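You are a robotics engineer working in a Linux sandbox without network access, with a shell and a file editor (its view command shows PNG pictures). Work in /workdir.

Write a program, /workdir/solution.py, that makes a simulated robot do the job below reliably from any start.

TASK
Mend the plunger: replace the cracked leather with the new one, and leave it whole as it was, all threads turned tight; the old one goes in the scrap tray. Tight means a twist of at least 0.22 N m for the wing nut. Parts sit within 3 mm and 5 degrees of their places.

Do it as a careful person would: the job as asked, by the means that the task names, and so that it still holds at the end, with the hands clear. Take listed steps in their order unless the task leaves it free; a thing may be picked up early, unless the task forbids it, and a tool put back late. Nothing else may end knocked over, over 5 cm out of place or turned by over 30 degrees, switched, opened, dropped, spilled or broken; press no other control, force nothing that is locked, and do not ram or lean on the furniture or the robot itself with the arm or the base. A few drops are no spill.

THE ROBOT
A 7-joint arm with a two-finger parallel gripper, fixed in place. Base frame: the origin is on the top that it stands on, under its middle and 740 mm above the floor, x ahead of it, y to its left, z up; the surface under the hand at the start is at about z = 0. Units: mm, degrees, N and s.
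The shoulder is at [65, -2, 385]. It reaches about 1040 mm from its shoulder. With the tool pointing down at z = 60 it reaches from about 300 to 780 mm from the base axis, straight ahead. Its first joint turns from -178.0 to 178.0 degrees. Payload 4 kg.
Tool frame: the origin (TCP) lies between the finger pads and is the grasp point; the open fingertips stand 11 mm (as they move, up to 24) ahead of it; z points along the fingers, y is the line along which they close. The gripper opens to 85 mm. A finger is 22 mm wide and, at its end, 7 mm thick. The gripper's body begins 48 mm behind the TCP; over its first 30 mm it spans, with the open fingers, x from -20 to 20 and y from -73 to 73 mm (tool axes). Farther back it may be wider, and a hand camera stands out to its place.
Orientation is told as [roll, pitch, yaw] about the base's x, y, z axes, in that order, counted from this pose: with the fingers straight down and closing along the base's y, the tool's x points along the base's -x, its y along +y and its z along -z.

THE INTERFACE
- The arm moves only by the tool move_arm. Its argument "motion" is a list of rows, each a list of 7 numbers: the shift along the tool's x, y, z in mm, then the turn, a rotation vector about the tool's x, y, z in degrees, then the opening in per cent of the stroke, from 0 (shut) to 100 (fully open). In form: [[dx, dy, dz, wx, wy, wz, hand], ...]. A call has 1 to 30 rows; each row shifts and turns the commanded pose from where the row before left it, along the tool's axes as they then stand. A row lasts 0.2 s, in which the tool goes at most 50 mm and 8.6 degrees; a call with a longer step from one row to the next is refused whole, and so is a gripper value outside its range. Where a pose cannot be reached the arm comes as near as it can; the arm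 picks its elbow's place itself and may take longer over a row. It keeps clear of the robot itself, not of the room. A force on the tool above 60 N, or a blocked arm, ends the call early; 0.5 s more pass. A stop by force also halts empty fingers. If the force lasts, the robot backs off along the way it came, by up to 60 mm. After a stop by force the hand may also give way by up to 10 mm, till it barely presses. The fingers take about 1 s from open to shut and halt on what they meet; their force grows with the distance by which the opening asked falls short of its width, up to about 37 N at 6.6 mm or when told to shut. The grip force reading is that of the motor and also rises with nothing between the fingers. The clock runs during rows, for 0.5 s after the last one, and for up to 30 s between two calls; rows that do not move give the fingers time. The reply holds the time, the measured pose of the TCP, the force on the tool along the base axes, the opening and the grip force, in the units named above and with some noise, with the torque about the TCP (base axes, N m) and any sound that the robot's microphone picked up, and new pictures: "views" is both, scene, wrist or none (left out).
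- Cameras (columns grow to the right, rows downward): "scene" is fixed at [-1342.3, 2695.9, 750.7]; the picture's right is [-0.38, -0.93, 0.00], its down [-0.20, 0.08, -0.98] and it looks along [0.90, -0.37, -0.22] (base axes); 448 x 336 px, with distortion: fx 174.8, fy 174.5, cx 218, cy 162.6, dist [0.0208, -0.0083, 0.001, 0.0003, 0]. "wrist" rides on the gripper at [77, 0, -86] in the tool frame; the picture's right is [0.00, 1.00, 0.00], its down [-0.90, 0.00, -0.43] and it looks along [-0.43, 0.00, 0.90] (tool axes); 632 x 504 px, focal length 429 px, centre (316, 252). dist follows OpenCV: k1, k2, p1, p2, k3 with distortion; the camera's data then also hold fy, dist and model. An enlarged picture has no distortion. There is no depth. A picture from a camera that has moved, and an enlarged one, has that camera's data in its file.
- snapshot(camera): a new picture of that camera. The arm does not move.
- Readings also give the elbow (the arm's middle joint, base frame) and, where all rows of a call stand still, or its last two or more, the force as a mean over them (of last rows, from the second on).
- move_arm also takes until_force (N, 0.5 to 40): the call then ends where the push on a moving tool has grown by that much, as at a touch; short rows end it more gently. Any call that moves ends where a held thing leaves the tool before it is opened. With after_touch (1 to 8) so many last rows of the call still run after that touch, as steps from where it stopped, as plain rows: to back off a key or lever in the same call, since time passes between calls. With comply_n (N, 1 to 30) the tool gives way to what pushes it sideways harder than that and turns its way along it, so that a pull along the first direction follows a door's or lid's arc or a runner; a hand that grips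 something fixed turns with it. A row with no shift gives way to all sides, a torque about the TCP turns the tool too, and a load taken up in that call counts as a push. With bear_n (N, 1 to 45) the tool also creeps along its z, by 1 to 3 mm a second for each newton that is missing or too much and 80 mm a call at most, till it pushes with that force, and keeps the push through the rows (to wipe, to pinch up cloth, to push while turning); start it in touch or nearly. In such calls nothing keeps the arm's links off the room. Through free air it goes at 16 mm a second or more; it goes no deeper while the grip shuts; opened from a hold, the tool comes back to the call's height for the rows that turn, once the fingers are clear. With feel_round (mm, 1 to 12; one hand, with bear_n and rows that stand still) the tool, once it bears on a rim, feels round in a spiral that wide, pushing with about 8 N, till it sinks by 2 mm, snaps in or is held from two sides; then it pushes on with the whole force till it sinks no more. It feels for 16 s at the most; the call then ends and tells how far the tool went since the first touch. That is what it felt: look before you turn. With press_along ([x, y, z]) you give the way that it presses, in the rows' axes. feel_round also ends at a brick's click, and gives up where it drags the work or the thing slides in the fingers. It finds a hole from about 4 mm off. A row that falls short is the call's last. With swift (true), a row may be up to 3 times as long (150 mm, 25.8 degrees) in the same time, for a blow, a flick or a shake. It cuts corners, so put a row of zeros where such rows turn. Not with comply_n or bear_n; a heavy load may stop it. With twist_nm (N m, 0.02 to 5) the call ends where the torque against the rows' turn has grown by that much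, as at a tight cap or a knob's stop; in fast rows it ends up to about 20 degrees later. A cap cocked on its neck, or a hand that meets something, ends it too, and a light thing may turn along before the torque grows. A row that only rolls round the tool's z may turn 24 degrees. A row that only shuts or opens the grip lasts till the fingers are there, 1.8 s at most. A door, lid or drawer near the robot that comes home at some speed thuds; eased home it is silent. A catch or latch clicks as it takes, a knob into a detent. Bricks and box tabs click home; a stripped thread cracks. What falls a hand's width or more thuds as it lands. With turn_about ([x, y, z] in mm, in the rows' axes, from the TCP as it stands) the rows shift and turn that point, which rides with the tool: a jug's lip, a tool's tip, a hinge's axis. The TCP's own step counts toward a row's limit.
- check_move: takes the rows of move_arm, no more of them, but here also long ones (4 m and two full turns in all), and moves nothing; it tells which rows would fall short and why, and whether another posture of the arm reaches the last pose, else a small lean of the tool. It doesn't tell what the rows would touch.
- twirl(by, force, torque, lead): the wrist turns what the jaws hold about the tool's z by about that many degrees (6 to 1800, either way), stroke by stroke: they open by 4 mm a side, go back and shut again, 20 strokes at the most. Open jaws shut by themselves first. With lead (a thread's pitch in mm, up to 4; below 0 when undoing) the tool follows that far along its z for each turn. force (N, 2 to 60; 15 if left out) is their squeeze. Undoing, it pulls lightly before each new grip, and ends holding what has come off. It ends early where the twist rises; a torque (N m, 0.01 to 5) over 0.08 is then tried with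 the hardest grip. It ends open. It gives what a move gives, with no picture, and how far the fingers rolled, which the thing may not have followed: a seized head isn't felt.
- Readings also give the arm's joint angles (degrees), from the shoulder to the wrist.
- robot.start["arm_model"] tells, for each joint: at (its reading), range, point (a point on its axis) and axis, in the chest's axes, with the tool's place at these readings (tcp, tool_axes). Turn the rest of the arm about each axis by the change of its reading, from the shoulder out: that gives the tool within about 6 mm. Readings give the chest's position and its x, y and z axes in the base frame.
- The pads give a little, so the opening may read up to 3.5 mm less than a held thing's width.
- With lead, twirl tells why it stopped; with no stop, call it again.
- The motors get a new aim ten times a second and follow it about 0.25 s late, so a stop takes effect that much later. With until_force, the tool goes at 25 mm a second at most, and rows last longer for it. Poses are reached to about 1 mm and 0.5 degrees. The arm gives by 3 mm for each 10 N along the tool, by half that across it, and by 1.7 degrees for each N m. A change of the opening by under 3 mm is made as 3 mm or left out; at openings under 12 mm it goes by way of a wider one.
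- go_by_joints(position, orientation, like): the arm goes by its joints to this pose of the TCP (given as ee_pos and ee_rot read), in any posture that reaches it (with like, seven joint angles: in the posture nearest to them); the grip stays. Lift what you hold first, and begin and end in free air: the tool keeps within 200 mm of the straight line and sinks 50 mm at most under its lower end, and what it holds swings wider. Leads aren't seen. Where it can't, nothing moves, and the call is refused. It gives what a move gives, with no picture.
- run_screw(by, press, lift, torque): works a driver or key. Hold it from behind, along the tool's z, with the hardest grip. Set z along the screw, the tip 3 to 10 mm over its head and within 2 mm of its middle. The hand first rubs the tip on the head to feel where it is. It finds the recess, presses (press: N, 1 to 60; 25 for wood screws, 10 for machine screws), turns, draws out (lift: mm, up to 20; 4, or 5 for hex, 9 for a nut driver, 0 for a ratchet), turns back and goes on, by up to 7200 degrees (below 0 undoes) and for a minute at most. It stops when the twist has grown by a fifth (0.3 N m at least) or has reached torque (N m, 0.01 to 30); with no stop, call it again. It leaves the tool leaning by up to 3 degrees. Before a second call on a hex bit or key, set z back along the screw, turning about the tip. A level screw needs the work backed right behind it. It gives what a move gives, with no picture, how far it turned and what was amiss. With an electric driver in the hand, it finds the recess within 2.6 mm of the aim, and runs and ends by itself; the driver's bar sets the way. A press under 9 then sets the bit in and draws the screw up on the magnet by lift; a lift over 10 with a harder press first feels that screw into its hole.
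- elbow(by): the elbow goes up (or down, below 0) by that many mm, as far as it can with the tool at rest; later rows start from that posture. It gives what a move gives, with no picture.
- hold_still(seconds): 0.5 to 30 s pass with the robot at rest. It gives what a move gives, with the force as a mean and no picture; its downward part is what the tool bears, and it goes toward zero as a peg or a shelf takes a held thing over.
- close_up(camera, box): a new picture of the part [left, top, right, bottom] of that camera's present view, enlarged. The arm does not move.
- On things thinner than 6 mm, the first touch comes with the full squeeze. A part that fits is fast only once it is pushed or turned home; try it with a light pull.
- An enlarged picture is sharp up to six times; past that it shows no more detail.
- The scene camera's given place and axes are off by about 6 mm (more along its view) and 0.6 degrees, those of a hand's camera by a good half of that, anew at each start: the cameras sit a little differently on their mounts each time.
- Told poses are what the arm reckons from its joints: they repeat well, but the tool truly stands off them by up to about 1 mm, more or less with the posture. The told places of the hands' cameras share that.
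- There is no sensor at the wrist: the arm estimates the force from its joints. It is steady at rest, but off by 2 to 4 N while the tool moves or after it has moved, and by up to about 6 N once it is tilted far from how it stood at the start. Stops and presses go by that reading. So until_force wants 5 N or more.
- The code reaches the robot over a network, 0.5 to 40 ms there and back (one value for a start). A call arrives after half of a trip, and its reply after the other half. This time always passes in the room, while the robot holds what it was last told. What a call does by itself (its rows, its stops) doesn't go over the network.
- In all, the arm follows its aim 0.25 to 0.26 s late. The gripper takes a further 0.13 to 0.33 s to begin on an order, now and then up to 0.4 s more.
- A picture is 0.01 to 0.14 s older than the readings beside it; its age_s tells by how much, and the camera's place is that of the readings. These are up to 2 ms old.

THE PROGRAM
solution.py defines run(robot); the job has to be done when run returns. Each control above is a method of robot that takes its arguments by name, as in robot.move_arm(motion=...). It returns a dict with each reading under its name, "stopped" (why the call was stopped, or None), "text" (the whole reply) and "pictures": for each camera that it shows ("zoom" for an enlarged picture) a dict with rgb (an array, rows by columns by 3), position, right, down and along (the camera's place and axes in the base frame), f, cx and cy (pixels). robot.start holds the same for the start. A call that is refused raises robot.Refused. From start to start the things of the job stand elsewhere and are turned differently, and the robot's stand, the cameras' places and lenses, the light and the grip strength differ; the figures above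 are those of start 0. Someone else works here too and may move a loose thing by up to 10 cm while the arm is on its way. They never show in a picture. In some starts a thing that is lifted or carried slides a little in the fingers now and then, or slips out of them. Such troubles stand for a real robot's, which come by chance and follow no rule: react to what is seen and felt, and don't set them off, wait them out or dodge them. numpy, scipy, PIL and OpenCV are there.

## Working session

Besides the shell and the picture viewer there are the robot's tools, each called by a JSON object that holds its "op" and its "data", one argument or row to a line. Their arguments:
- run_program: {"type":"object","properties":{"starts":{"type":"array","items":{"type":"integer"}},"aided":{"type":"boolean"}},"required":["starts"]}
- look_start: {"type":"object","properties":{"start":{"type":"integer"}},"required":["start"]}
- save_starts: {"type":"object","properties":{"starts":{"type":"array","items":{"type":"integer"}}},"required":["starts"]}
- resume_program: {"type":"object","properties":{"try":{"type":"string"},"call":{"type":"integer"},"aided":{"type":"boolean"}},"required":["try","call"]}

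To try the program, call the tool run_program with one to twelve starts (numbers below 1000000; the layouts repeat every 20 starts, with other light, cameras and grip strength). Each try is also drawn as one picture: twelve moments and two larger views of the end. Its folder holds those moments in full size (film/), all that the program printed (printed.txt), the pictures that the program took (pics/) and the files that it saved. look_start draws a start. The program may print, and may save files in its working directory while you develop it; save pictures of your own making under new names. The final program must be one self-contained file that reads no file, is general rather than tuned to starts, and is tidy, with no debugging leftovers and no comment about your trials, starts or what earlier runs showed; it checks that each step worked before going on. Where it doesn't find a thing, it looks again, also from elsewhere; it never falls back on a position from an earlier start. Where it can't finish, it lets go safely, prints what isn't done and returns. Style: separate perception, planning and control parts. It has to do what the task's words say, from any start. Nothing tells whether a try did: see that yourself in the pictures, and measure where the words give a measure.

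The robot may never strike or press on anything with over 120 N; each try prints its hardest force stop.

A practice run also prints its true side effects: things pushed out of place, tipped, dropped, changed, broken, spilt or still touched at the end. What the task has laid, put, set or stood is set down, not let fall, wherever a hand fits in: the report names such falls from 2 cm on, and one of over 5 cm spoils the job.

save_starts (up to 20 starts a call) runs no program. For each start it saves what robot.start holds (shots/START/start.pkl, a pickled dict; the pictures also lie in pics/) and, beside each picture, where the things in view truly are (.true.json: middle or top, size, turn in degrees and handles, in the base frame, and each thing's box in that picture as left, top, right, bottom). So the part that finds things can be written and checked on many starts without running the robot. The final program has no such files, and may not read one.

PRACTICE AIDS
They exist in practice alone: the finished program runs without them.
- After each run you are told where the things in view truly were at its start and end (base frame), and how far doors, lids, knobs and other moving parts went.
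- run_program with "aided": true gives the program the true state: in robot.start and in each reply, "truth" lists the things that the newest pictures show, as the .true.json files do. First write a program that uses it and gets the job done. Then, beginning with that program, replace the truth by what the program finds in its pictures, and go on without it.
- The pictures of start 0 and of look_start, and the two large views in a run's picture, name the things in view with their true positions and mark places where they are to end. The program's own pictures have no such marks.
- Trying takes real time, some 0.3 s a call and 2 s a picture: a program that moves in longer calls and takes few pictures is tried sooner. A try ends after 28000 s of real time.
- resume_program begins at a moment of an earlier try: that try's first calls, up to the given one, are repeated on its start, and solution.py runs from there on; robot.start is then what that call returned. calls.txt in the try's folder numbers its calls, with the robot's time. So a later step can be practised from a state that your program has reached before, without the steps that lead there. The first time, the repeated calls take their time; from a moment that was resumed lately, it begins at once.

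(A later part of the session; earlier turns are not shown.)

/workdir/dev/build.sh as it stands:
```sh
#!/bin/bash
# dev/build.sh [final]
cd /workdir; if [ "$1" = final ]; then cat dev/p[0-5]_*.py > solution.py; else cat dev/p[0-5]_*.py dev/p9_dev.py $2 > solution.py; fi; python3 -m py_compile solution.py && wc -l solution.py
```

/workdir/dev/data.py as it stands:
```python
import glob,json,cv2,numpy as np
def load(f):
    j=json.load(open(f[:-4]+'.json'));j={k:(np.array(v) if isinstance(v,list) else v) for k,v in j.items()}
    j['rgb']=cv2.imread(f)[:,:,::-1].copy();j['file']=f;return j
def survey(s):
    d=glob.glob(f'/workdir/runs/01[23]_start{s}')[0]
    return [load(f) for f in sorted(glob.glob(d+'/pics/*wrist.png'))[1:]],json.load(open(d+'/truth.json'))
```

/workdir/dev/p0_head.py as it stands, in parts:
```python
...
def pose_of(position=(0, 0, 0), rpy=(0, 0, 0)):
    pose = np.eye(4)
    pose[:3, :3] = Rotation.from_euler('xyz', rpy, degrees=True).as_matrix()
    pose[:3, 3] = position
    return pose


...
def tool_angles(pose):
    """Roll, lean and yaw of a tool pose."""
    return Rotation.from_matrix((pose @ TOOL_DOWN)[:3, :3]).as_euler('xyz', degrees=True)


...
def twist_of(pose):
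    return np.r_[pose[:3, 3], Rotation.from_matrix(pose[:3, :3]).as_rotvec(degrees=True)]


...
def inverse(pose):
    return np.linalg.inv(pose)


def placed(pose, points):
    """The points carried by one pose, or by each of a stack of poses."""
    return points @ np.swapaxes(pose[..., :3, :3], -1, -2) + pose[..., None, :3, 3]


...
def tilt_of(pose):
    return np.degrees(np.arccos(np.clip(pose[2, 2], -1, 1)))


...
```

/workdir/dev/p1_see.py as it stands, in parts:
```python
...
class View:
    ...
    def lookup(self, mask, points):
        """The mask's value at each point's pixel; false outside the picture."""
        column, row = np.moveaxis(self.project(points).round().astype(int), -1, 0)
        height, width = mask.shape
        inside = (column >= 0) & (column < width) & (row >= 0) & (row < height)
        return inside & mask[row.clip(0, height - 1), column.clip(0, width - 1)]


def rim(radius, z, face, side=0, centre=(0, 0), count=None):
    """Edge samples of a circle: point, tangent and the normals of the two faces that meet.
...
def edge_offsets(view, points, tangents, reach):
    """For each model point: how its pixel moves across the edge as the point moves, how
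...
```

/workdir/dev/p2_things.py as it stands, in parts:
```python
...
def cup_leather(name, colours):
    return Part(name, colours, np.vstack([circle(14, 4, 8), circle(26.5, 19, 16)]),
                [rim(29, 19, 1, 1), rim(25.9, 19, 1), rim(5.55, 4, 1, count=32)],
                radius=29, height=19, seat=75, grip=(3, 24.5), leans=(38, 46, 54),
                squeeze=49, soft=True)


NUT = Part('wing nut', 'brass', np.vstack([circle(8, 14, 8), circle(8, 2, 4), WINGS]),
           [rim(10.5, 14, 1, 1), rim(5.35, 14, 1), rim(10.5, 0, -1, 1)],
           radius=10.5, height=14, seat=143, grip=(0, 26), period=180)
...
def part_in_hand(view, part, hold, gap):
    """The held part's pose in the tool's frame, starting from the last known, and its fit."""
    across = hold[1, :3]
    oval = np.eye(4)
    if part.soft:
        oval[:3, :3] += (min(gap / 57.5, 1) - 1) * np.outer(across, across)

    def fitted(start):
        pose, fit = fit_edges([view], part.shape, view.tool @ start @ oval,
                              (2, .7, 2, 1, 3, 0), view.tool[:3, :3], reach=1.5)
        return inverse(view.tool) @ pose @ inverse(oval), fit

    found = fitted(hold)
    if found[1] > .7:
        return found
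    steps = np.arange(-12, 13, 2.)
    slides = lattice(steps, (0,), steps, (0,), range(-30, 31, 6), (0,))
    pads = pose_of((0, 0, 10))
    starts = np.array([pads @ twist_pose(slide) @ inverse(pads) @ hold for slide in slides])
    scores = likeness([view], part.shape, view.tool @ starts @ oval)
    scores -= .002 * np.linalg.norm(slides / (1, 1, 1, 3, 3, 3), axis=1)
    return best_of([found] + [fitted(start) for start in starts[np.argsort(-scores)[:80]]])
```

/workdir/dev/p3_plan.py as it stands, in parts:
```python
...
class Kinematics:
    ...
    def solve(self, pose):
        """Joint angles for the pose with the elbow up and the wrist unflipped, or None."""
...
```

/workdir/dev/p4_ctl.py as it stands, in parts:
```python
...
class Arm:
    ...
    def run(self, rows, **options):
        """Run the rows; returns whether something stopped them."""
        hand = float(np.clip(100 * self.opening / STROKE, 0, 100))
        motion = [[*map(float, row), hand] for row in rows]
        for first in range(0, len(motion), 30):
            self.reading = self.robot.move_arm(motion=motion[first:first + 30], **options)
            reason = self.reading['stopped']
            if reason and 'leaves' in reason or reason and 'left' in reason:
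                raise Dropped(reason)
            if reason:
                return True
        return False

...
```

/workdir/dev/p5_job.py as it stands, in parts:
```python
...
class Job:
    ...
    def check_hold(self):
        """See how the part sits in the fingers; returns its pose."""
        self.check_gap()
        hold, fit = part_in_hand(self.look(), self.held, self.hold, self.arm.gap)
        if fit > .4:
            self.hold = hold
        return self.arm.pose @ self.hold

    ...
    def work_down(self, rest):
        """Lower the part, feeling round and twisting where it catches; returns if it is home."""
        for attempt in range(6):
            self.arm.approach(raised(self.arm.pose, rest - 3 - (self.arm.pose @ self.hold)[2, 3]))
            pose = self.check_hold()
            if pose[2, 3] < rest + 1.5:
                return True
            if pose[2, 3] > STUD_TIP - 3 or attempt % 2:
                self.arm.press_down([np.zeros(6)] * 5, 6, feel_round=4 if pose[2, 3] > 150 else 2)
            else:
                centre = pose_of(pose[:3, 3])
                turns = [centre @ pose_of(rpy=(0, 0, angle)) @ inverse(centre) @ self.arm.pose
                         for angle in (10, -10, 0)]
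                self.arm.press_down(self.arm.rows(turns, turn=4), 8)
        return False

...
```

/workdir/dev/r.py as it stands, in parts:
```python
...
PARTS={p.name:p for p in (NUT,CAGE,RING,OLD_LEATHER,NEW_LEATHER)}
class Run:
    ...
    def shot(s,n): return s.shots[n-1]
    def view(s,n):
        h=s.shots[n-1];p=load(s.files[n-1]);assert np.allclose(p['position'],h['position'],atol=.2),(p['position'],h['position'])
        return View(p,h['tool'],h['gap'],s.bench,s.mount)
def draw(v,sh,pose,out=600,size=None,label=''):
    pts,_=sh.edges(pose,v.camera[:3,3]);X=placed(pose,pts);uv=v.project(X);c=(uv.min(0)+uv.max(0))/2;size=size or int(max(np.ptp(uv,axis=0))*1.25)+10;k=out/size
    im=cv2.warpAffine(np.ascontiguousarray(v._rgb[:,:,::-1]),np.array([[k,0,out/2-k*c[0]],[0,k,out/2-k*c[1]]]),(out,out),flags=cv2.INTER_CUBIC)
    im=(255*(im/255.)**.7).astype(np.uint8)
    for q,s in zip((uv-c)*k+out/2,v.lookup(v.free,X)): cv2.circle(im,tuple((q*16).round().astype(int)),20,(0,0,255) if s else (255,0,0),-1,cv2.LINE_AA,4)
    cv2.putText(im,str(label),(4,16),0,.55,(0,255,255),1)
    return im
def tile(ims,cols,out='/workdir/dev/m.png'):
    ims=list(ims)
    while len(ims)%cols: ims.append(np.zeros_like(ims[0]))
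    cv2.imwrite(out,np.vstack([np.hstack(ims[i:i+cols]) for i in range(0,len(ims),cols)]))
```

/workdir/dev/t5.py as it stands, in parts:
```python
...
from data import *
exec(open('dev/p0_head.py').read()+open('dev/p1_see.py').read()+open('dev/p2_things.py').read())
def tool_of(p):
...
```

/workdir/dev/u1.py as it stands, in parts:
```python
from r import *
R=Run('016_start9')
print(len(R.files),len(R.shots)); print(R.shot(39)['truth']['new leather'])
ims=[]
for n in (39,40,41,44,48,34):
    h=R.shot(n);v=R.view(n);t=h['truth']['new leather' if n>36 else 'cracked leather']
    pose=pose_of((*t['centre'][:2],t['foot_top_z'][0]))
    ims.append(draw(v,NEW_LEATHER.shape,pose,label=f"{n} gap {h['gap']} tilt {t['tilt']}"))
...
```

View /workdir/dev/m.png

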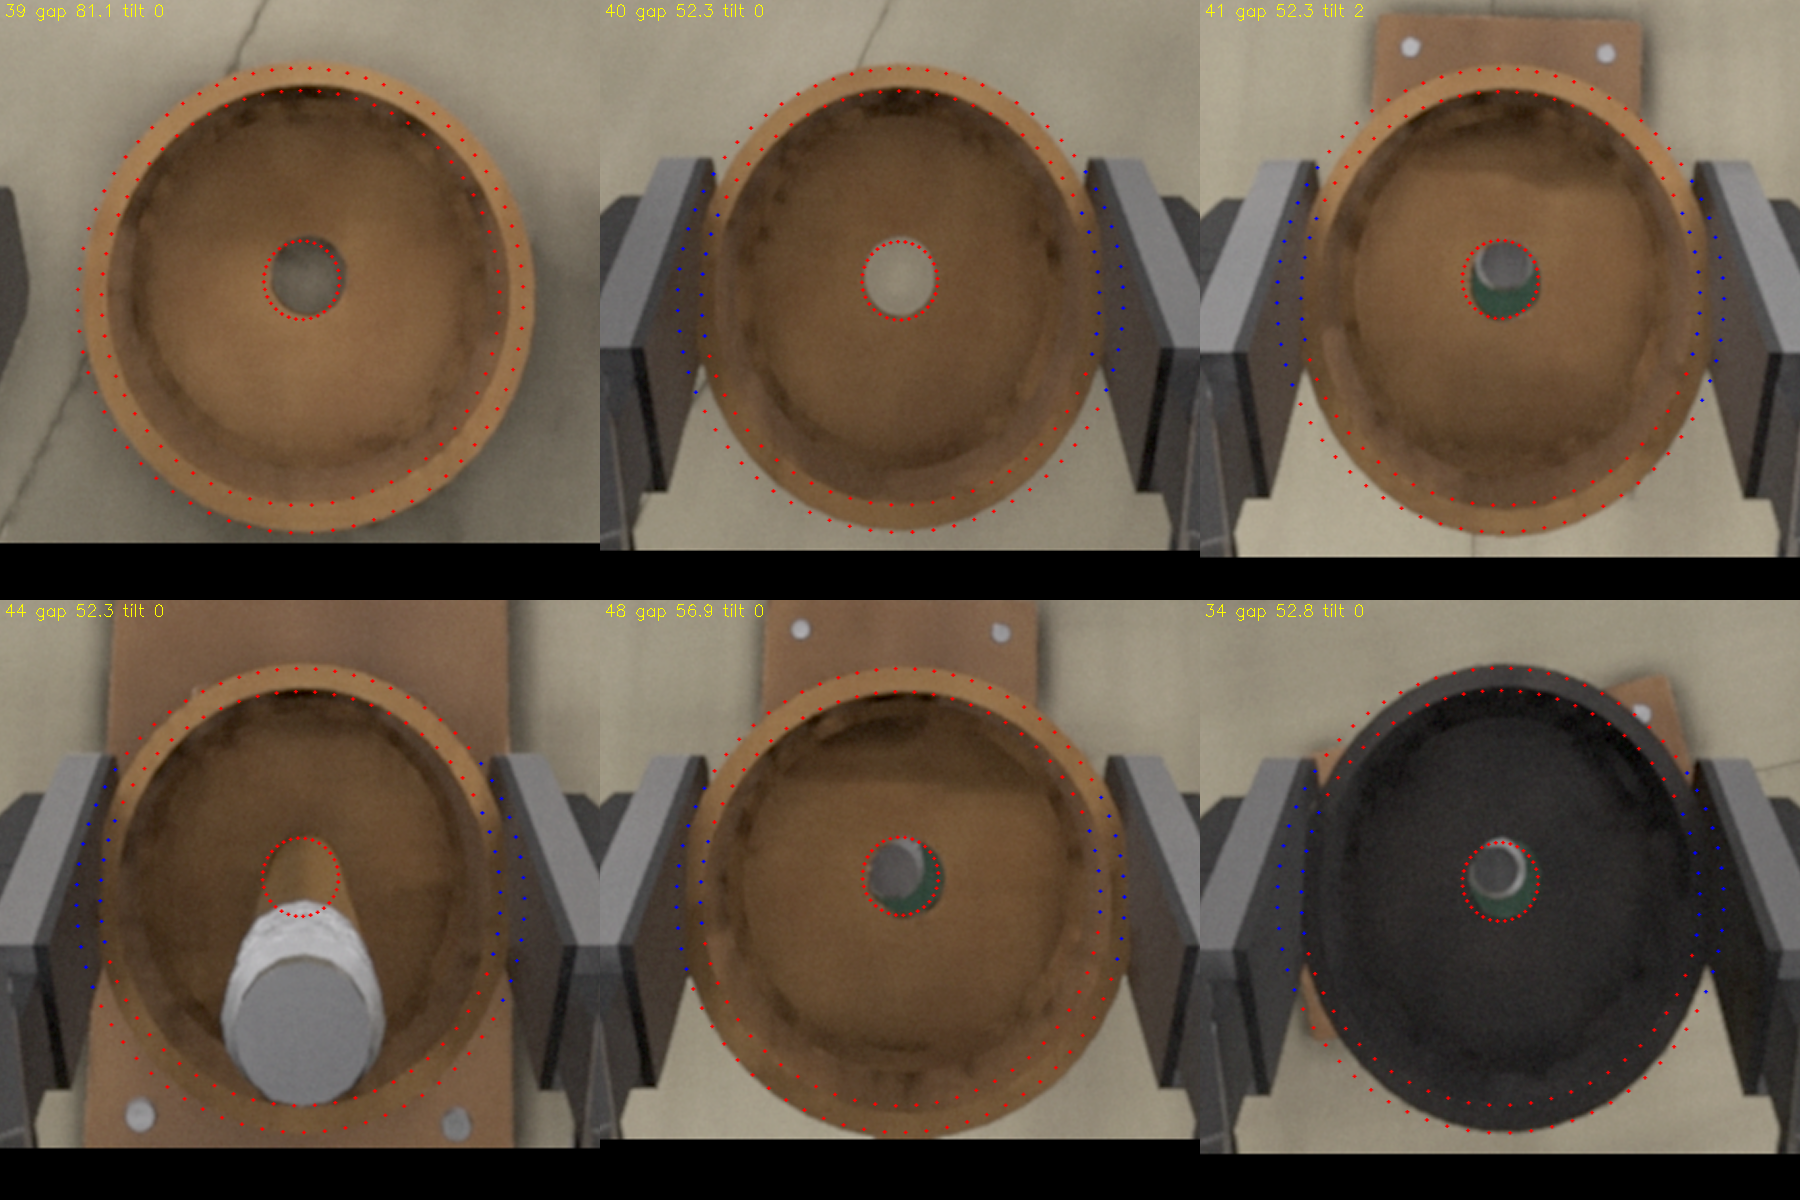

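```bash
cd /workdir/dev; cat > u2.py <<'EOF'
from r import *
R=Run('016_start9')
def fitscale(v,pose,r,z,face=1):
    # fit centre and two semi axes of an ellipse at height z in tool-yaw frame
    x=np.array([0,0,r,r],float)
    for it in range(6):
        a=np.linspace(0,2*np.pi,120,False)
        P=np.c_[x[0]+x[2]*np.cos(a),x[1]+x[3]*np.sin(a),np.full(120,z)];T=np.c_[-x[2]*np.sin(a),x[3]*np.cos(a),0*a];T/=np.linalg.norm(T,axis=1)[:,None]
        W=placed(pose,P);ok=v.lookup(v.free,W)
        sl,off,cl=edge_offsets(v,W[ok],T[ok]@pose[:3,:3].T,1.2 if it<3 else .6)
        sl=sl@pose[:3,:3];A=np.c_[sl[:,0],sl[:,1],sl[:,0]*np.cos(a[ok]),sl[:,1]*np.sin(a[ok])]
        st=np.zeros(4)
        for sc in (3,2,1,.5,.5):
            w=cl/(1+((off-A@st)/sc)**2)**2
            st=np.linalg.solve(A.T*w@A+1e-3*np.eye(4),A.T*w@off)
        x+=st
    return x
for n in (38,39,40,41,42,44,48,55,34,36,37):
    h=R.shot(n);v=R.view(n);t=h['truth']['new leather' if n>37 else 'cracked leather']
    pose=pose_of((*t['centre'][:2],t['centre'][2]-9.6),(0,0,tool_angles(h['tool'])[2]))
    k=min(h['gap']/57.5,1)
    def fs(r,z):
        o=np.eye(4);o[1,1]=k;x=fitscale(v,pose@o,r,z);x[[1,3]]*=k;return x
    print(n,h['gap'],t['centre'][2],t['foot_top_z'],t['size'],t['tilt'],fs(29.2,19),fs(26,19),fs(5.5,4))
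EOF
python3 u2.py
```

```text
38 81.1 10.0 [0.0, 19.0] [58.0, 58.0, 19.0] 0 [-0.88  1.29 29.23 29.24] [-0.85  1.28 25.88 25.94] [-0.94  1.31  5.46  5.44]
39 81.1 10.0 [0.0, 19.0] [58.0, 58.0, 19.0] 0 [-0.56  1.06 29.3  29.32] [-0.54  1.05 26.11 26.16] [-0.6   1.01  5.68  5.58]
40 52.3 64.0 [55.0, 74.0] [58.0, 58.0, 19.0] 0 [-0.39  0.02 29.36 27.03] [-0.32  0.03 26.23 24.21] [-0.67  0.    5.58  5.15]
41 52.3 184.0 [174.0, 195.0] [58.0, 58.0, 19.0] 2 [-0.04  0.68 29.46 26.99] [ 0.04  0.7  26.28 24.21] [0.19 0.69 5.62 5.22]
42 52.3 149.0 [137.0, 161.0] [58.0, 58.0, 19.0] 4 [-0.46  0.5  29.51 26.95] [-0.46  0.48 26.3  24.12] [0.2  0.68 5.64 5.11]
44 52.3 85.0 [75.0, 95.0] [58.0, 58.0, 19.0] 0 [-0.34  0.39 29.27 26.96] [-0.26  0.43 26.08 24.05] [-0.33  0.79  5.41  5.06]
48 56.9 174.0 [164.0, 184.0] [58.0, 58.0, 19.0] 0 [ 0.25  0.88 29.42 29.33] [ 0.37  0.86 26.26 26.3 ] [0.25 0.9  5.69 5.56]
55 56.9 174.0 [164.0, 184.0] [58.0, 58.0, 19.0] 0 [-0.82  0.86 29.36 29.3 ] [-0.7   0.83 26.2  26.25] [-0.35  0.64  4.74  5.36]
34 52.8 188.0 [178.0, 197.0] [58.0, 58.0, 19.0] 0 [-0.33  0.75 29.16 26.98] [-0.36  0.71 26.02 24.24] [-0.59  0.63  5.62  5.19]
36 52.8 69.0 [59.0, 80.0] [58.0, 58.0, 19.0] 2 [ 0.84  0.11 29.35 27.04] [ 0.86  0.08 26.28 24.25] [0.89 0.09 5.68 5.28]
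37 52.8 14.0 [4.0, 23.0] [58.0, 58.0, 19.0] 0 [ 0.25  0.34 29.14 26.96] [ 0.27  0.3  26.08 24.15] [-0.01  0.28  5.57  5.22]
```

```bash
cd /workdir/dev; python3 - <<'EOF'
import re
def sub(f,a,b):
    s=open(f).read(); assert a in s,(f,a); open(f,'w').write(s.replace(a,b))
sub('p2_things.py',"[rim(29, 19, 1, 1), rim(25.9, 19, 1), rim(5.55, 4, 1, count=32)]","[rim(29.3, 19.4, 1, 1), rim(26.15, 19.4, 1), rim(5.6, 4.4, 1, count=32)]")
sub('p2_things.py',"(min(gap / 57.5, 1) - 1)","(min((gap + 1.7) / 58.6, 1) - 1)")
EOF
cat > u3.py <<'EOF'
from r import *
R=Run('016_start9')
for n in (24,25,26,27,28,29,30,31,32,33,34,36,37,40,41,42,43,44,45,48,49,55,56):
    h=R.shot(n);v=R.view(n);P=PARTS[h['held']];t=h['truth'][P.name]
    hold,fit=part_in_hand(v,P,h['hold'],h['gap']);w=v.tool@hold
    print(n,P.name,'%.2f'%fit,hold[:3,3],w[:3,3],'tilt %.1f'%tilt_of(w),'true',t['centre'],t['foot_top_z'],t['tilt'])
print(R.plunger[:3,3],twist_of(R.mount))
EOF
python3 u3.py
```

```text
24 wing nut 0.84 [-1.4   0.27 26.19] [452.03 278.59 157.7 ] tilt 0.8 true [452.0, 279.0, 169.0] [157.0, 182.0] 1
25 wing nut 0.87 [-1.29  0.19 25.65] [451.69 278.87 179.94] tilt 1.3 true [451.0, 279.0, 191.0] [179.0, 203.0] 1
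26 wing nut 0.87 [-1.37  0.26 25.98] [389.87 409.34  69.86] tilt 0.9 true [390.0, 410.0, 81.0] [69.0, 93.0] 1
27 wing nut 0.82 [-0.59  0.24 25.07] [389.85 409.95   1.53] tilt 0.9 true [390.0, 410.0, 12.0] [0.0, 24.0] 0
28 valve cage 0.79 [ 0.09  0.55 31.18] [450.48 278.56 179.32] tilt 0.2 true [450.0, 279.0, 197.0] [179.0, 215.0] 0
29 valve cage 0.85 [-0.18  0.35 30.83] [610.79 280.92  70.37] tilt 0.2 true [611.0, 281.0, 87.0] [69.0, 105.0] 0
30 valve cage 0.84 [ 0.4   0.84 30.67] [611.12 280.1    1.23] tilt 0.2 true [610.0, 280.0, 18.0] [0.0, 36.0] 0
31 brass ring 0.86 [ 0.12  0.81 37.45] [451.02 278.92 180.35] tilt 0.4 true [451.0, 279.0, 194.0] [179.0, 208.0] 0
32 brass ring 0.88 [ 0.33  0.49 37.7 ] [280.21 410.73  70.11] tilt 0.3 true [280.0, 411.0, 83.0] [69.0, 98.0] 0
33 brass ring 0.94 [ 0.78  0.75 37.28] [280.62 411.12   1.12] tilt 0.3 true [280.0, 411.0, 14.0] [0.0, 28.0] 0
34 cracked leather 0.73 [-13.11   0.68  21.5 ] [451.81 279.44 177.51] tilt 1.2 true [451.0, 279.0, 188.0] [178.0, 197.0] 0
36 cracked leather 0.81 [-13.39  -0.05  21.47] [206.66 281.29  58.98] tilt 0.7 true [206.0, 282.0, 69.0] [59.0, 80.0] 2
37 cracked leather 0.80 [-12.88  -0.17  21.31] [206.17 282.24   3.54] tilt 1.6 true [206.0, 282.0, 14.0] [4.0, 23.0] 0
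40 new leather 0.88 [-12.33   0.45  21.46] [514.79 432.34  54.57] tilt 2.0 true [514.0, 432.0, 64.0] [55.0, 74.0] 0
41 new leather 0.87 [-12.31   0.75  21.59] [449.83 279.24 174.28] tilt 1.0 true [450.0, 280.0, 184.0] [174.0, 195.0] 2
42 new leather 0.77 [-11.89   0.66  21.63] [449.98 279.54 139.1 ] tilt 2.2 true [450.0, 280.0, 149.0] [137.0, 161.0] 4
43 new leather 0.71 [-11.43   0.77  21.02] [450.33 279.56 139.18] tilt 0.8 true [450.0, 280.0, 149.0] [137.0, 160.0] 3
44 new leather 0.68 [-11.86   0.74  20.96] [450.27 279.52  74.8 ] tilt 0.4 true [450.0, 280.0, 85.0] [75.0, 95.0] 0
45 new leather 0.69 [-10.77   0.79  19.92] [451.46 279.66  75.29] tilt 1.8 true [450.0, 280.0, 85.0] [75.0, 94.0] 0
48 new leather 0.79 [-11.26   0.77  18.42] [450.82 277.09 164.33] tilt 0.3 true [451.0, 278.0, 174.0] [164.0, 184.0] 0
49 new leather 0.67 [-10.58   0.5   18.4 ] [451.31 279.65  76.  ] tilt 0.7 true [451.0, 280.0, 85.0] [75.0, 96.0] 2
55 new leather 0.84 [-10.6    0.53  18.37] [451.99 281.03 164.33] tilt 0.8 true [451.0, 282.0, 174.0] [164.0, 184.0] 0
56 new leather 0.59 [-10.66   0.47  18.64] [450.8  279.55  75.44] tilt 0.5 true [450.0, 280.0, 85.0] [75.0, 95.0] 1
[450.59 279.72   0.  ] [-0.78 -2.84  1.06  0.04 -0.07 -0.19]
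```

```bash
cd /workdir/dev; cat > u4.py <<'EOF'
exec(open('u2.py').read().split('for n in (38')[0])
for n,z in ((27,14),(30,36),(33,28),(29,36),(32,28),(26,14)):
    h=R.shot(n);v=R.view(n);P=PARTS[h['held']];t=h['truth'][P.name]
    pose=pose_of((*t['centre'][:2],t['foot_top_z'][0]),(0,0,tool_angles(h['tool'])[2]))
    print(n,P.name,h['gap'],t['size'],fitscale(v,pose,P.radius,z),fitscale(v,pose,5.5,z),fitscale(v,pose,P.radius,0), h['tool'][2,3])
ims=[]
for n in (27,30,33):
    h=R.shot(n);v=R.view(n);P=PARTS[h['held']];hold,fit=part_in_hand(v,P,h['hold'],h['gap']);ims.append(draw(v,P.shape,v.tool@hold))
tile(ims,3)
EOF
python3 u4.py
```

```text
27 wing nut 20.9 [48.0, 21.0, 24.0] [ 1.41 -0.03 10.58 10.68] [ 1.44 -0.09  5.4   5.44] [ 0.05 -0.21  9.43 10.38] 26.6
30 valve cage 44.4 [45.0, 45.0, 36.0] [ 0.33  0.48 22.78 22.81] [0.47 0.47 5.65 5.5 ] [ 1.12  0.47 23.97 23.3 ] 31.9
33 brass ring 44.9 [45.0, 45.0, 28.0] [ 0.47  0.21 22.69 22.73] [0.46 0.21 5.7  5.62] [ 1.9   0.23 24.37 23.34] 38.4
29 valve cage 44.4 [45.0, 45.0, 36.0] [ 1.68 -0.01 22.8  22.88] [1.81 0.08 5.7  5.42] [ 2.09 -0.03 23.68 23.05] 101.2
32 brass ring 44.9 [45.0, 45.0, 28.0] [ 0.88  0.25 22.79 22.68] [0.85 0.25 5.73 5.63] [ 0.2   0.34 22.22 22.52] 107.8
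26 wing nut 20.9 [48.0, 21.0, 24.0] [ 1.07 -0.41 10.42 11.04] [ 1.04 -0.41  5.48  5.41] [ 0.94 -0.39 10.58 10.26] 95.8
```

View /workdir/dev/m.png

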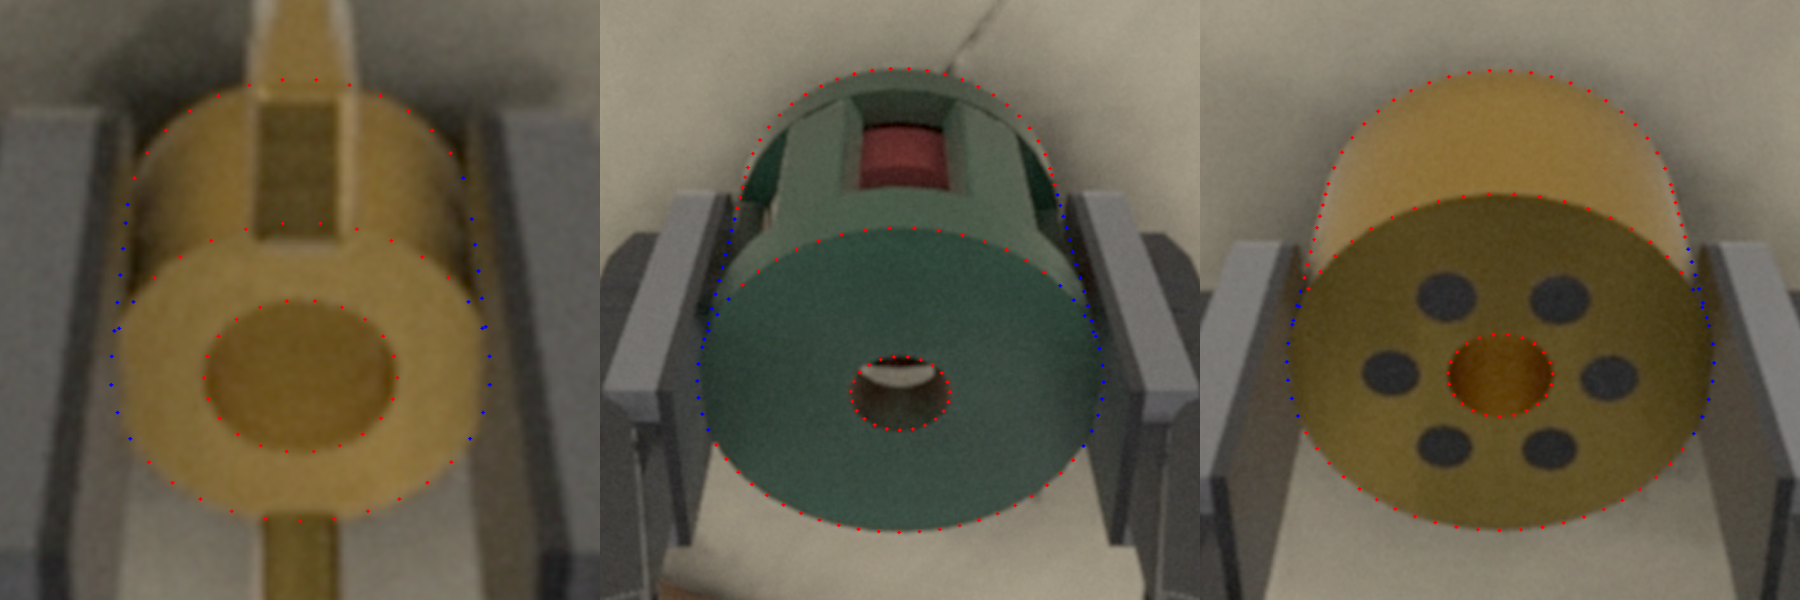

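```bash
cd /workdir/dev; python3 - <<'EOF'
def sub(f,a,b):
    s=open(f).read(); assert a in s,(f,a); open(f,'w').write(s.replace(a,b))
sub('p4_ctl.py',"if reason and 'leaves' in reason or reason and 'left' in reason:","if reason and 'held thing' in reason:")
sub('p5_job.py',"""        if fit > .4:
            self.hold = hold
        return""","""        slide = twist_of(inverse(self.hold) @ hold)
        if fit > .4 and (np.linalg.norm(slide[:3]) > 2 or np.linalg.norm(slide[3:]) > 3.5):
            self.hold = hold
        return""")
sub('p5_job.py',"if pose[2, 3] < rest + 1.5:","if pose[2, 3] < rest + (1.5 if self.held is NUT else 4):")
EOF
./build.sh
```

```text
1382 solution.py
```

{"op": "run_program", "data": {
  "starts": [0,1,2,3,4,5,6,7,8,9],
  "aided": true
}}

```text
start 0: the program ran to its end; ended at 553 s after 399 calls; force stops 0; side effects: none; picture: runs/017_start0/film.png
truly, at the start (base frame, mm): new leather middle [731.0, 336.0, 10.0], turned -98.0 degrees; brass ring middle [550.0, 380.0, 93.0], turned 180.0 degrees; valve cage middle [550.0, 380.0, 125.0], turned -180.0 degrees; wing nut middle [550.0, 380.0, 155.0], turned -180.0 degrees; cracked leather middle [550.0, 380.0, 85.0], turned 180.0 degrees; scrap tin top [310.0, 380.0, 4.0], turned 180.0 degrees; scrap tray middle [310.0, 380.0, 13.0], turned 180.0 degrees
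truly, at the end (base frame, mm): new leather middle [551.0, 380.0, 84.0], turned -89.0 degrees; brass ring middle [550.0, 381.0, 93.0], turned 180.0 degrees; valve cage middle [550.0, 380.0, 125.0], turned 179.0 degrees; wing nut middle [550.0, 380.0, 155.0], turned 111.0 degrees; cracked leather middle [308.0, 379.0, 14.0], turned -119.0 degrees; scrap tin top [310.0, 380.0, 4.0], turned -180.0 degrees; leaflet middle [653.0, 103.0, 133.0], turned 170.0 degrees; scrap tray middle [310.0, 380.0, 13.0], turned -180.0 degrees
END 553.1

start 1: the program ran to its end; ended at 200 s after 139 calls; force stops 0; side effects: none; picture: runs/017_start1/film.png
truly, at the start (base frame, mm): new leather middle [509.0, 269.0, 10.0], turned 101.0 degrees; brass ring middle [339.0, 368.0, 93.0], turned 45.0 degrees; valve cage middle [339.0, 368.0, 125.0], turned 45.0 degrees; wing nut middle [339.0, 368.0, 155.0], turned 45.0 degrees; cracked leather middle [339.0, 368.0, 85.0], turned 45.0 degrees; scrap tin top [509.0, 537.0, 4.0], turned 45.0 degrees; leaflet middle [31.0, 479.0, 133.0], turned 65.0 degrees
truly, at the end (base frame, mm): new leather middle [509.0, 269.0, 10.0], turned 101.0 degrees; brass ring middle [339.0, 368.0, 93.0], turned 45.0 degrees; valve cage middle [339.0, 368.0, 125.0], turned 45.0 degrees; wing nut middle [339.0, 368.0, 164.0], turned 134.0 degrees; cracked leather middle [339.0, 368.0, 85.0], turned 45.0 degrees; scrap tin top [509.0, 537.0, 4.0], turned 45.0 degrees; scrap tray middle [509.0, 537.0, 13.0], turned 45.0 degrees; leaflet middle [31.0, 479.0, 133.0], turned 65.0 degrees; press block middle [339.0, 85.0, 11.0], turned 33.0 degrees
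EXC Dropped('stopped in row 3: the held thing left the tool; the commanded pose is now the measured one')

start 2: the program ran to its end; ended at 379 s after 272 calls; force stops 0; side effects: none; picture: runs/017_start2/film.png
truly, at the start (base frame, mm): new leather middle [735.0, -37.0, 10.0], turned -93.0 degrees; brass ring middle [552.0, -14.0, 93.0], turned 135.0 degrees; valve cage middle [552.0, -14.0, 125.0], turned 135.0 degrees; wing nut middle [552.0, -14.0, 155.0], turned 135.0 degrees; cracked leather middle [552.0, -14.0, 85.0], turned 135.0 degrees; scrap tin top [382.0, 156.0, 4.0], turned 135.0 degrees; scrap tray middle [382.0, 156.0, 13.0], turned 135.0 degrees
truly, at the end (base frame, mm): new leather middle [552.0, -14.0, 85.0], turned -96.0 degrees; brass ring middle [552.0, -13.0, 93.0], turned 134.0 degrees; valve cage middle [684.0, -66.0, 23.0], turned 160.0 degrees; wing nut middle [640.0, 79.0, 12.0], turned -93.0 degrees; cracked leather middle [381.0, 158.0, 14.0], turned -159.0 degrees; scrap tin top [382.0, 156.0, 4.0], turned 135.0 degrees; leaflet middle [459.0, -329.0, 133.0], turned 140.0 degrees; scrap tray middle [382.0, 156.0, 13.0], turned 135.0 degrees
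EXC Dropped('stopped in row 4: the held thing left the tool; the commanded pose is now the measured one')

start 3: the program ran to its end; ended at 540 s after 378 calls; force stops 0; side effects: none; picture: runs/017_start3/film.png
truly, at the start (base frame, mm): new leather middle [455.0, 523.0, 10.0], turned -50.0 degrees; brass ring middle [400.0, 380.0, 93.0], turned 180.0 degrees; valve cage middle [400.0, 380.0, 125.0], turned 180.0 degrees; wing nut middle [400.0, 380.0, 155.0], turned 180.0 degrees; cracked leather middle [400.0, 380.0, 85.0], turned 180.0 degrees; scrap tin top [160.0, 380.0, 4.0], turned 180.0 degrees; scrap tray middle [160.0, 380.0, 13.0], turned 180.0 degrees
truly, at the end (base frame, mm): new leather middle [400.0, 380.0, 84.0], turned -57.0 degrees; brass ring middle [400.0, 379.0, 93.0], turned 177.0 degrees; valve cage middle [400.0, 379.0, 125.0], turned 180.0 degrees; wing nut middle [400.0, 380.0, 155.0], turned -69.0 degrees; cracked leather middle [164.0, 381.0, 14.0], turned 84.0 degrees; scrap tin top [160.0, 380.0, 4.0], turned 180.0 degrees; leaflet middle [472.0, 94.0, 133.0], turned -179.0 degrees; scrap tray middle [160.0, 380.0, 13.0], turned 180.0 degrees
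END 539.6

start 4: the program ran to its end; ended at 515 s after 388 calls; force stops 0; side effects: none; picture: runs/017_start4/film.png
truly, at the start (base frame, mm): new leather middle [682.0, 322.0, 10.0], turned 72.0 degrees; brass ring middle [500.0, 280.0, 93.0], turned 180.0 degrees; valve cage middle [500.0, 280.0, 125.0], turned 180.0 degrees; wing nut middle [500.0, 280.0, 155.0], turned 180.0 degrees; cracked leather middle [500.0, 280.0, 85.0], turned 180.0 degrees; scrap tin top [260.0, 280.0, 4.0], turned 180.0 degrees; scrap tray middle [260.0, 280.0, 13.0], turned 180.0 degrees
truly, at the end (base frame, mm): new leather middle [500.0, 279.0, 84.0], turned 11.0 degrees; brass ring middle [499.0, 280.0, 93.0], turned 180.0 degrees; valve cage middle [500.0, 280.0, 125.0], turned -180.0 degrees; wing nut middle [500.0, 280.0, 155.0], turned -98.0 degrees; cracked leather middle [258.0, 283.0, 14.0], turned -116.0 degrees; scrap tin top [260.0, 280.0, 4.0], turned 180.0 degrees; leaflet middle [672.0, 80.0, 133.0], turned -172.0 degrees; scrap tray middle [260.0, 280.0, 13.0], turned 180.0 degrees
END 515.3

start 5: the program ran to its end; ended at 367 s after 267 calls; force stops 0; side effects: none; picture: runs/017_start5/film.png
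truly, at the start (base frame, mm): new leather middle [545.0, 424.0, 10.0], turned 94.0 degrees; brass ring middle [450.0, 330.0, 93.0], turned 180.0 degrees; valve cage middle [450.0, 330.0, 125.0], turned 180.0 degrees; wing nut middle [450.0, 330.0, 155.0], turned 180.0 degrees; cracked leather middle [450.0, 330.0, 85.0], turned 180.0 degrees; scrap tin top [210.0, 330.0, 4.0], turned 180.0 degrees; scrap tray middle [210.0, 330.0, 13.0], turned 180.0 degrees
truly, at the end (base frame, mm): new leather middle [450.0, 330.0, 85.0], turned 149.0 degrees; brass ring middle [451.0, 329.0, 93.0], turned 179.0 degrees; valve cage middle [472.0, 258.0, 23.0], turned 152.0 degrees; cracked leather middle [214.0, 330.0, 14.0], turned 80.0 degrees; leaflet middle [583.0, 14.0, 133.0], turned -162.0 degrees; scrap tray middle [210.0, 330.0, 13.0], turned 180.0 degrees
EXC Dropped('stopped in row 4: the held thing left the tool; the commanded pose is now the measured one')

start 6: the program ran to its end; ended at 576 s after 408 calls; force stops 0; side effects: none; picture: runs/017_start6/film.png
truly, at the start (base frame, mm): new leather middle [579.0, 367.0, 10.0], turned 172.0 degrees; brass ring middle [450.0, 330.0, 93.0], turned 180.0 degrees; valve cage middle [450.0, 330.0, 125.0], turned 180.0 degrees; wing nut middle [450.0, 330.0, 155.0], turned 180.0 degrees; cracked leather middle [450.0, 330.0, 85.0], turned 180.0 degrees; scrap tin top [210.0, 330.0, 4.0], turned 180.0 degrees; scrap tray middle [210.0, 330.0, 13.0], turned 180.0 degrees
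truly, at the end (base frame, mm): new leather middle [450.0, 330.0, 84.0], turned 40.0 degrees; brass ring middle [450.0, 331.0, 93.0], turned 179.0 degrees; valve cage middle [451.0, 329.0, 125.0], turned -180.0 degrees; wing nut middle [450.0, 330.0, 155.0], turned -72.0 degrees; cracked leather middle [221.0, 331.0, 14.0], turned 79.0 degrees; scrap tin top [210.0, 330.0, 4.0], turned 180.0 degrees; leaflet middle [663.0, 132.0, 133.0], turned 176.0 degrees; scrap tray middle [210.0, 330.0, 13.0], turned 180.0 degrees
END 575.9

start 7: the program ran to its end; ended at 570 s after 417 calls; force stops 0; side effects: none; picture: runs/017_start7/film.png
truly, at the start (base frame, mm): new leather middle [631.0, 351.0, 10.0], turned 125.0 degrees; brass ring middle [450.0, 380.0, 93.0], turned 180.0 degrees; valve cage middle [450.0, 380.0, 125.0], turned 180.0 degrees; wing nut middle [450.0, 380.0, 155.0], turned 180.0 degrees; cracked leather middle [450.0, 380.0, 85.0], turned 180.0 degrees; scrap tin top [210.0, 380.0, 4.0], turned 180.0 degrees
truly, at the end (base frame, mm): new leather middle [450.0, 380.0, 84.0], turned 96.0 degrees; brass ring middle [451.0, 380.0, 93.0], turned 175.0 degrees; valve cage middle [450.0, 380.0, 125.0], turned 180.0 degrees; wing nut middle [450.0, 380.0, 155.0], turned -74.0 degrees; cracked leather middle [211.0, 378.0, 14.0], turned -99.0 degrees; scrap tin top [210.0, 380.0, 4.0], turned 180.0 degrees; leaflet middle [661.0, 171.0, 133.0], turned 174.0 degrees; scrap tray middle [210.0, 380.0, 13.0], turned 180.0 degrees
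END 569.6

start 8: the program ran to its end; ended at 766 s after 571 calls; force stops 0; side effects: plunger nut is still touched; picture: runs/017_start8/film.png
truly, at the start (base frame, mm): new leather middle [559.0, -86.0, 10.0], turned 147.0 degrees; brass ring middle [622.0, 85.0, 93.0], turned 45.0 degrees; valve cage middle [622.0, 85.0, 125.0], turned 45.0 degrees; wing nut middle [622.0, 85.0, 155.0], turned 45.0 degrees; cracked leather middle [622.0, 85.0, 85.0], turned 45.0 degrees; scrap tin top [792.0, 254.0, 4.0], turned 45.0 degrees; leaflet middle [375.0, 133.0, 133.0], turned 39.0 degrees
truly, at the end (base frame, mm): new leather middle [623.0, 84.0, 85.0], turned -165.0 degrees; brass ring middle [622.0, 85.0, 93.0], turned 46.0 degrees; valve cage middle [622.0, 85.0, 125.0], turned 45.0 degrees; wing nut middle [622.0, 85.0, 163.0], turned 143.0 degrees; scrap tin top [792.0, 254.0, 4.0], turned 45.0 degrees; leaflet middle [375.0, 133.0, 133.0], turned 39.0 degrees; scrap tray middle [792.0, 254.0, 13.0], turned 45.0 degrees
EXC Trouble('the wing nut does not screw down')

start 9: the program ran to its end; ended at 540 s after 397 calls; force stops 0; side effects: none; picture: runs/017_start9/film.png
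truly, at the start (base frame, mm): new leather middle [513.0, 434.0, 10.0], turned -55.0 degrees; brass ring middle [450.0, 280.0, 93.0], turned 180.0 degrees; valve cage middle [450.0, 280.0, 125.0], turned 180.0 degrees; wing nut middle [450.0, 280.0, 155.0], turned 180.0 degrees; cracked leather middle [450.0, 280.0, 85.0], turned 180.0 degrees; leaflet middle [480.0, 19.0, 133.0], turned 162.0 degrees
truly, at the end (base frame, mm): new leather middle [450.0, 280.0, 84.0], turned -3.0 degrees; brass ring middle [451.0, 280.0, 93.0], turned 180.0 degrees; valve cage middle [450.0, 280.0, 125.0], turned 180.0 degrees; wing nut middle [450.0, 280.0, 155.0], turned -73.0 degrees; cracked leather middle [207.0, 282.0, 14.0], turned -129.0 degrees; scrap tin top [210.0, 280.0, 4.0], turned 180.0 degrees; leaflet middle [480.0, 19.0, 133.0], turned 162.0 degrees; scrap tray middle [210.0, 280.0, 13.0], turned 180.0 degrees
END 539.6
```

```bash
cd /workdir/runs; for s in 1 2 5; do echo == $s; grep -v "^ *[0-9.]* *\(Traceback\|File\)" 017_start$s/log.txt | grep -v '^  *\(File\|return\|try\|raise\|self\|step\|yield\|\^\|for \|if \|r = \)' | tail -16 | cut -c1-250; done
```

```text
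== 1
 199.4   = part_in_hand #25 wing nut (P([-0.49  0.21 25.38] tilt 179.6 yaw 0), 0.89) slide [0.1, -1.1, 0.2, -0.6] world P([339.77 366.71 157.22] tilt 0.4 yaw 137) TRUE [340.0, 367.0] z0 157.0 yaw 135.0 tilt 0 0.0s
 199.4   > lift_off_stud
 200.5     ~ stopped in row 3: the held thing left the tool; the commanded pose is now the measured one
 200.5     !! lift_off_stud Dropped('stopped in row 3: the held thing left the tool; the commanded pose is now the measured one')
 200.5   !! unscrew_nut Dropped('stopped in row 3: the held thing left the tool; the commanded pose is now the measured one')
         ~~~~^^^^^^^
    ~~~~^^
                                           ~~~~~~~~~~~~~~~~^^
             ~^^^^^^^^^^^^^^^
           ~~~~~~~~~~~~~~~~~~^^
             ~^^^^^^^^^^^^^^^
    ~~~~~~~~~~~~~~~^^^^^^^^^^^^^^^^^^^^^^^^^^^^^^^^^^^^^^^^^
       ~~~~~~~~^^^^^^^^^^^^^^^^^^^^^^^^^^^^^^
                ~~~~~^^^^^^^^^^^^^^^^^
<run_path>.Dropped: stopped in row 3: the held thing left the tool; the commanded pose is now the measured one

== 2
 378.5     !! reach Dropped('stopped in row 4: the held thing left the tool; the commanded pose is now the measured one')
 378.5   !! slide_on Dropped('stopped in row 4: the held thing left the tool; the commanded pose is now the measured one')
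         ~~~~^^^^^^^
    ~~~~^^
                        ~~~~~~~~~~~~~^^^^^^^^^^^
             ~^^^^^^^^^^^^^^^
    hover, _ = self.reach(options, 'the stud', ignore=('stack', 'stand'))
               ~~~~~~~~~~^^^^^^^^^^^^^^^^^^^^^^^^^^^^^^^^^^^^^^^^^^^^^^^^
             ~^^^^^^^^^^^^^^^
       ~~~~~~~~~~~^^^^^^^^^^
             ~^^^^^^^^^^^^^^^
    ~~~~~~~~~~~~~~~^^^^^^^
       ~~~~~~~~^^^^^^^^^^^^^^^^^^^^^^^^^^^^^^
                ~~~~~^^^^^^^^^^^^^^^^^
<run_path>.Dropped: stopped in row 4: the held thing left the tool; the commanded pose is now the measured one

== 5
 366.5     !! reach Dropped('stopped in row 4: the held thing left the tool; the commanded pose is now the measured one')
 366.5   !! slide_on Dropped('stopped in row 4: the held thing left the tool; the commanded pose is now the measured one')
         ~~~~^^^^^^^
    ~~~~^^
                        ~~~~~~~~~~~~~^^^^^^^^^^^
             ~^^^^^^^^^^^^^^^
    hover, _ = self.reach(options, 'the stud', ignore=('stack', 'stand'))
               ~~~~~~~~~~^^^^^^^^^^^^^^^^^^^^^^^^^^^^^^^^^^^^^^^^^^^^^^^^
             ~^^^^^^^^^^^^^^^
       ~~~~~~~~~~~^^^^^^^^^^
             ~^^^^^^^^^^^^^^^
    ~~~~~~~~~~~~~~~^^^^^^^
       ~~~~~~~~^^^^^^^^^^^^^^^^^^^^^^^^^^^^^^
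                ~~~~~^^^^^^^^^^^^^^^^^
<run_path>.Dropped: stopped in row 4: the held thing left the tool; the commanded pose is now the measured one
```

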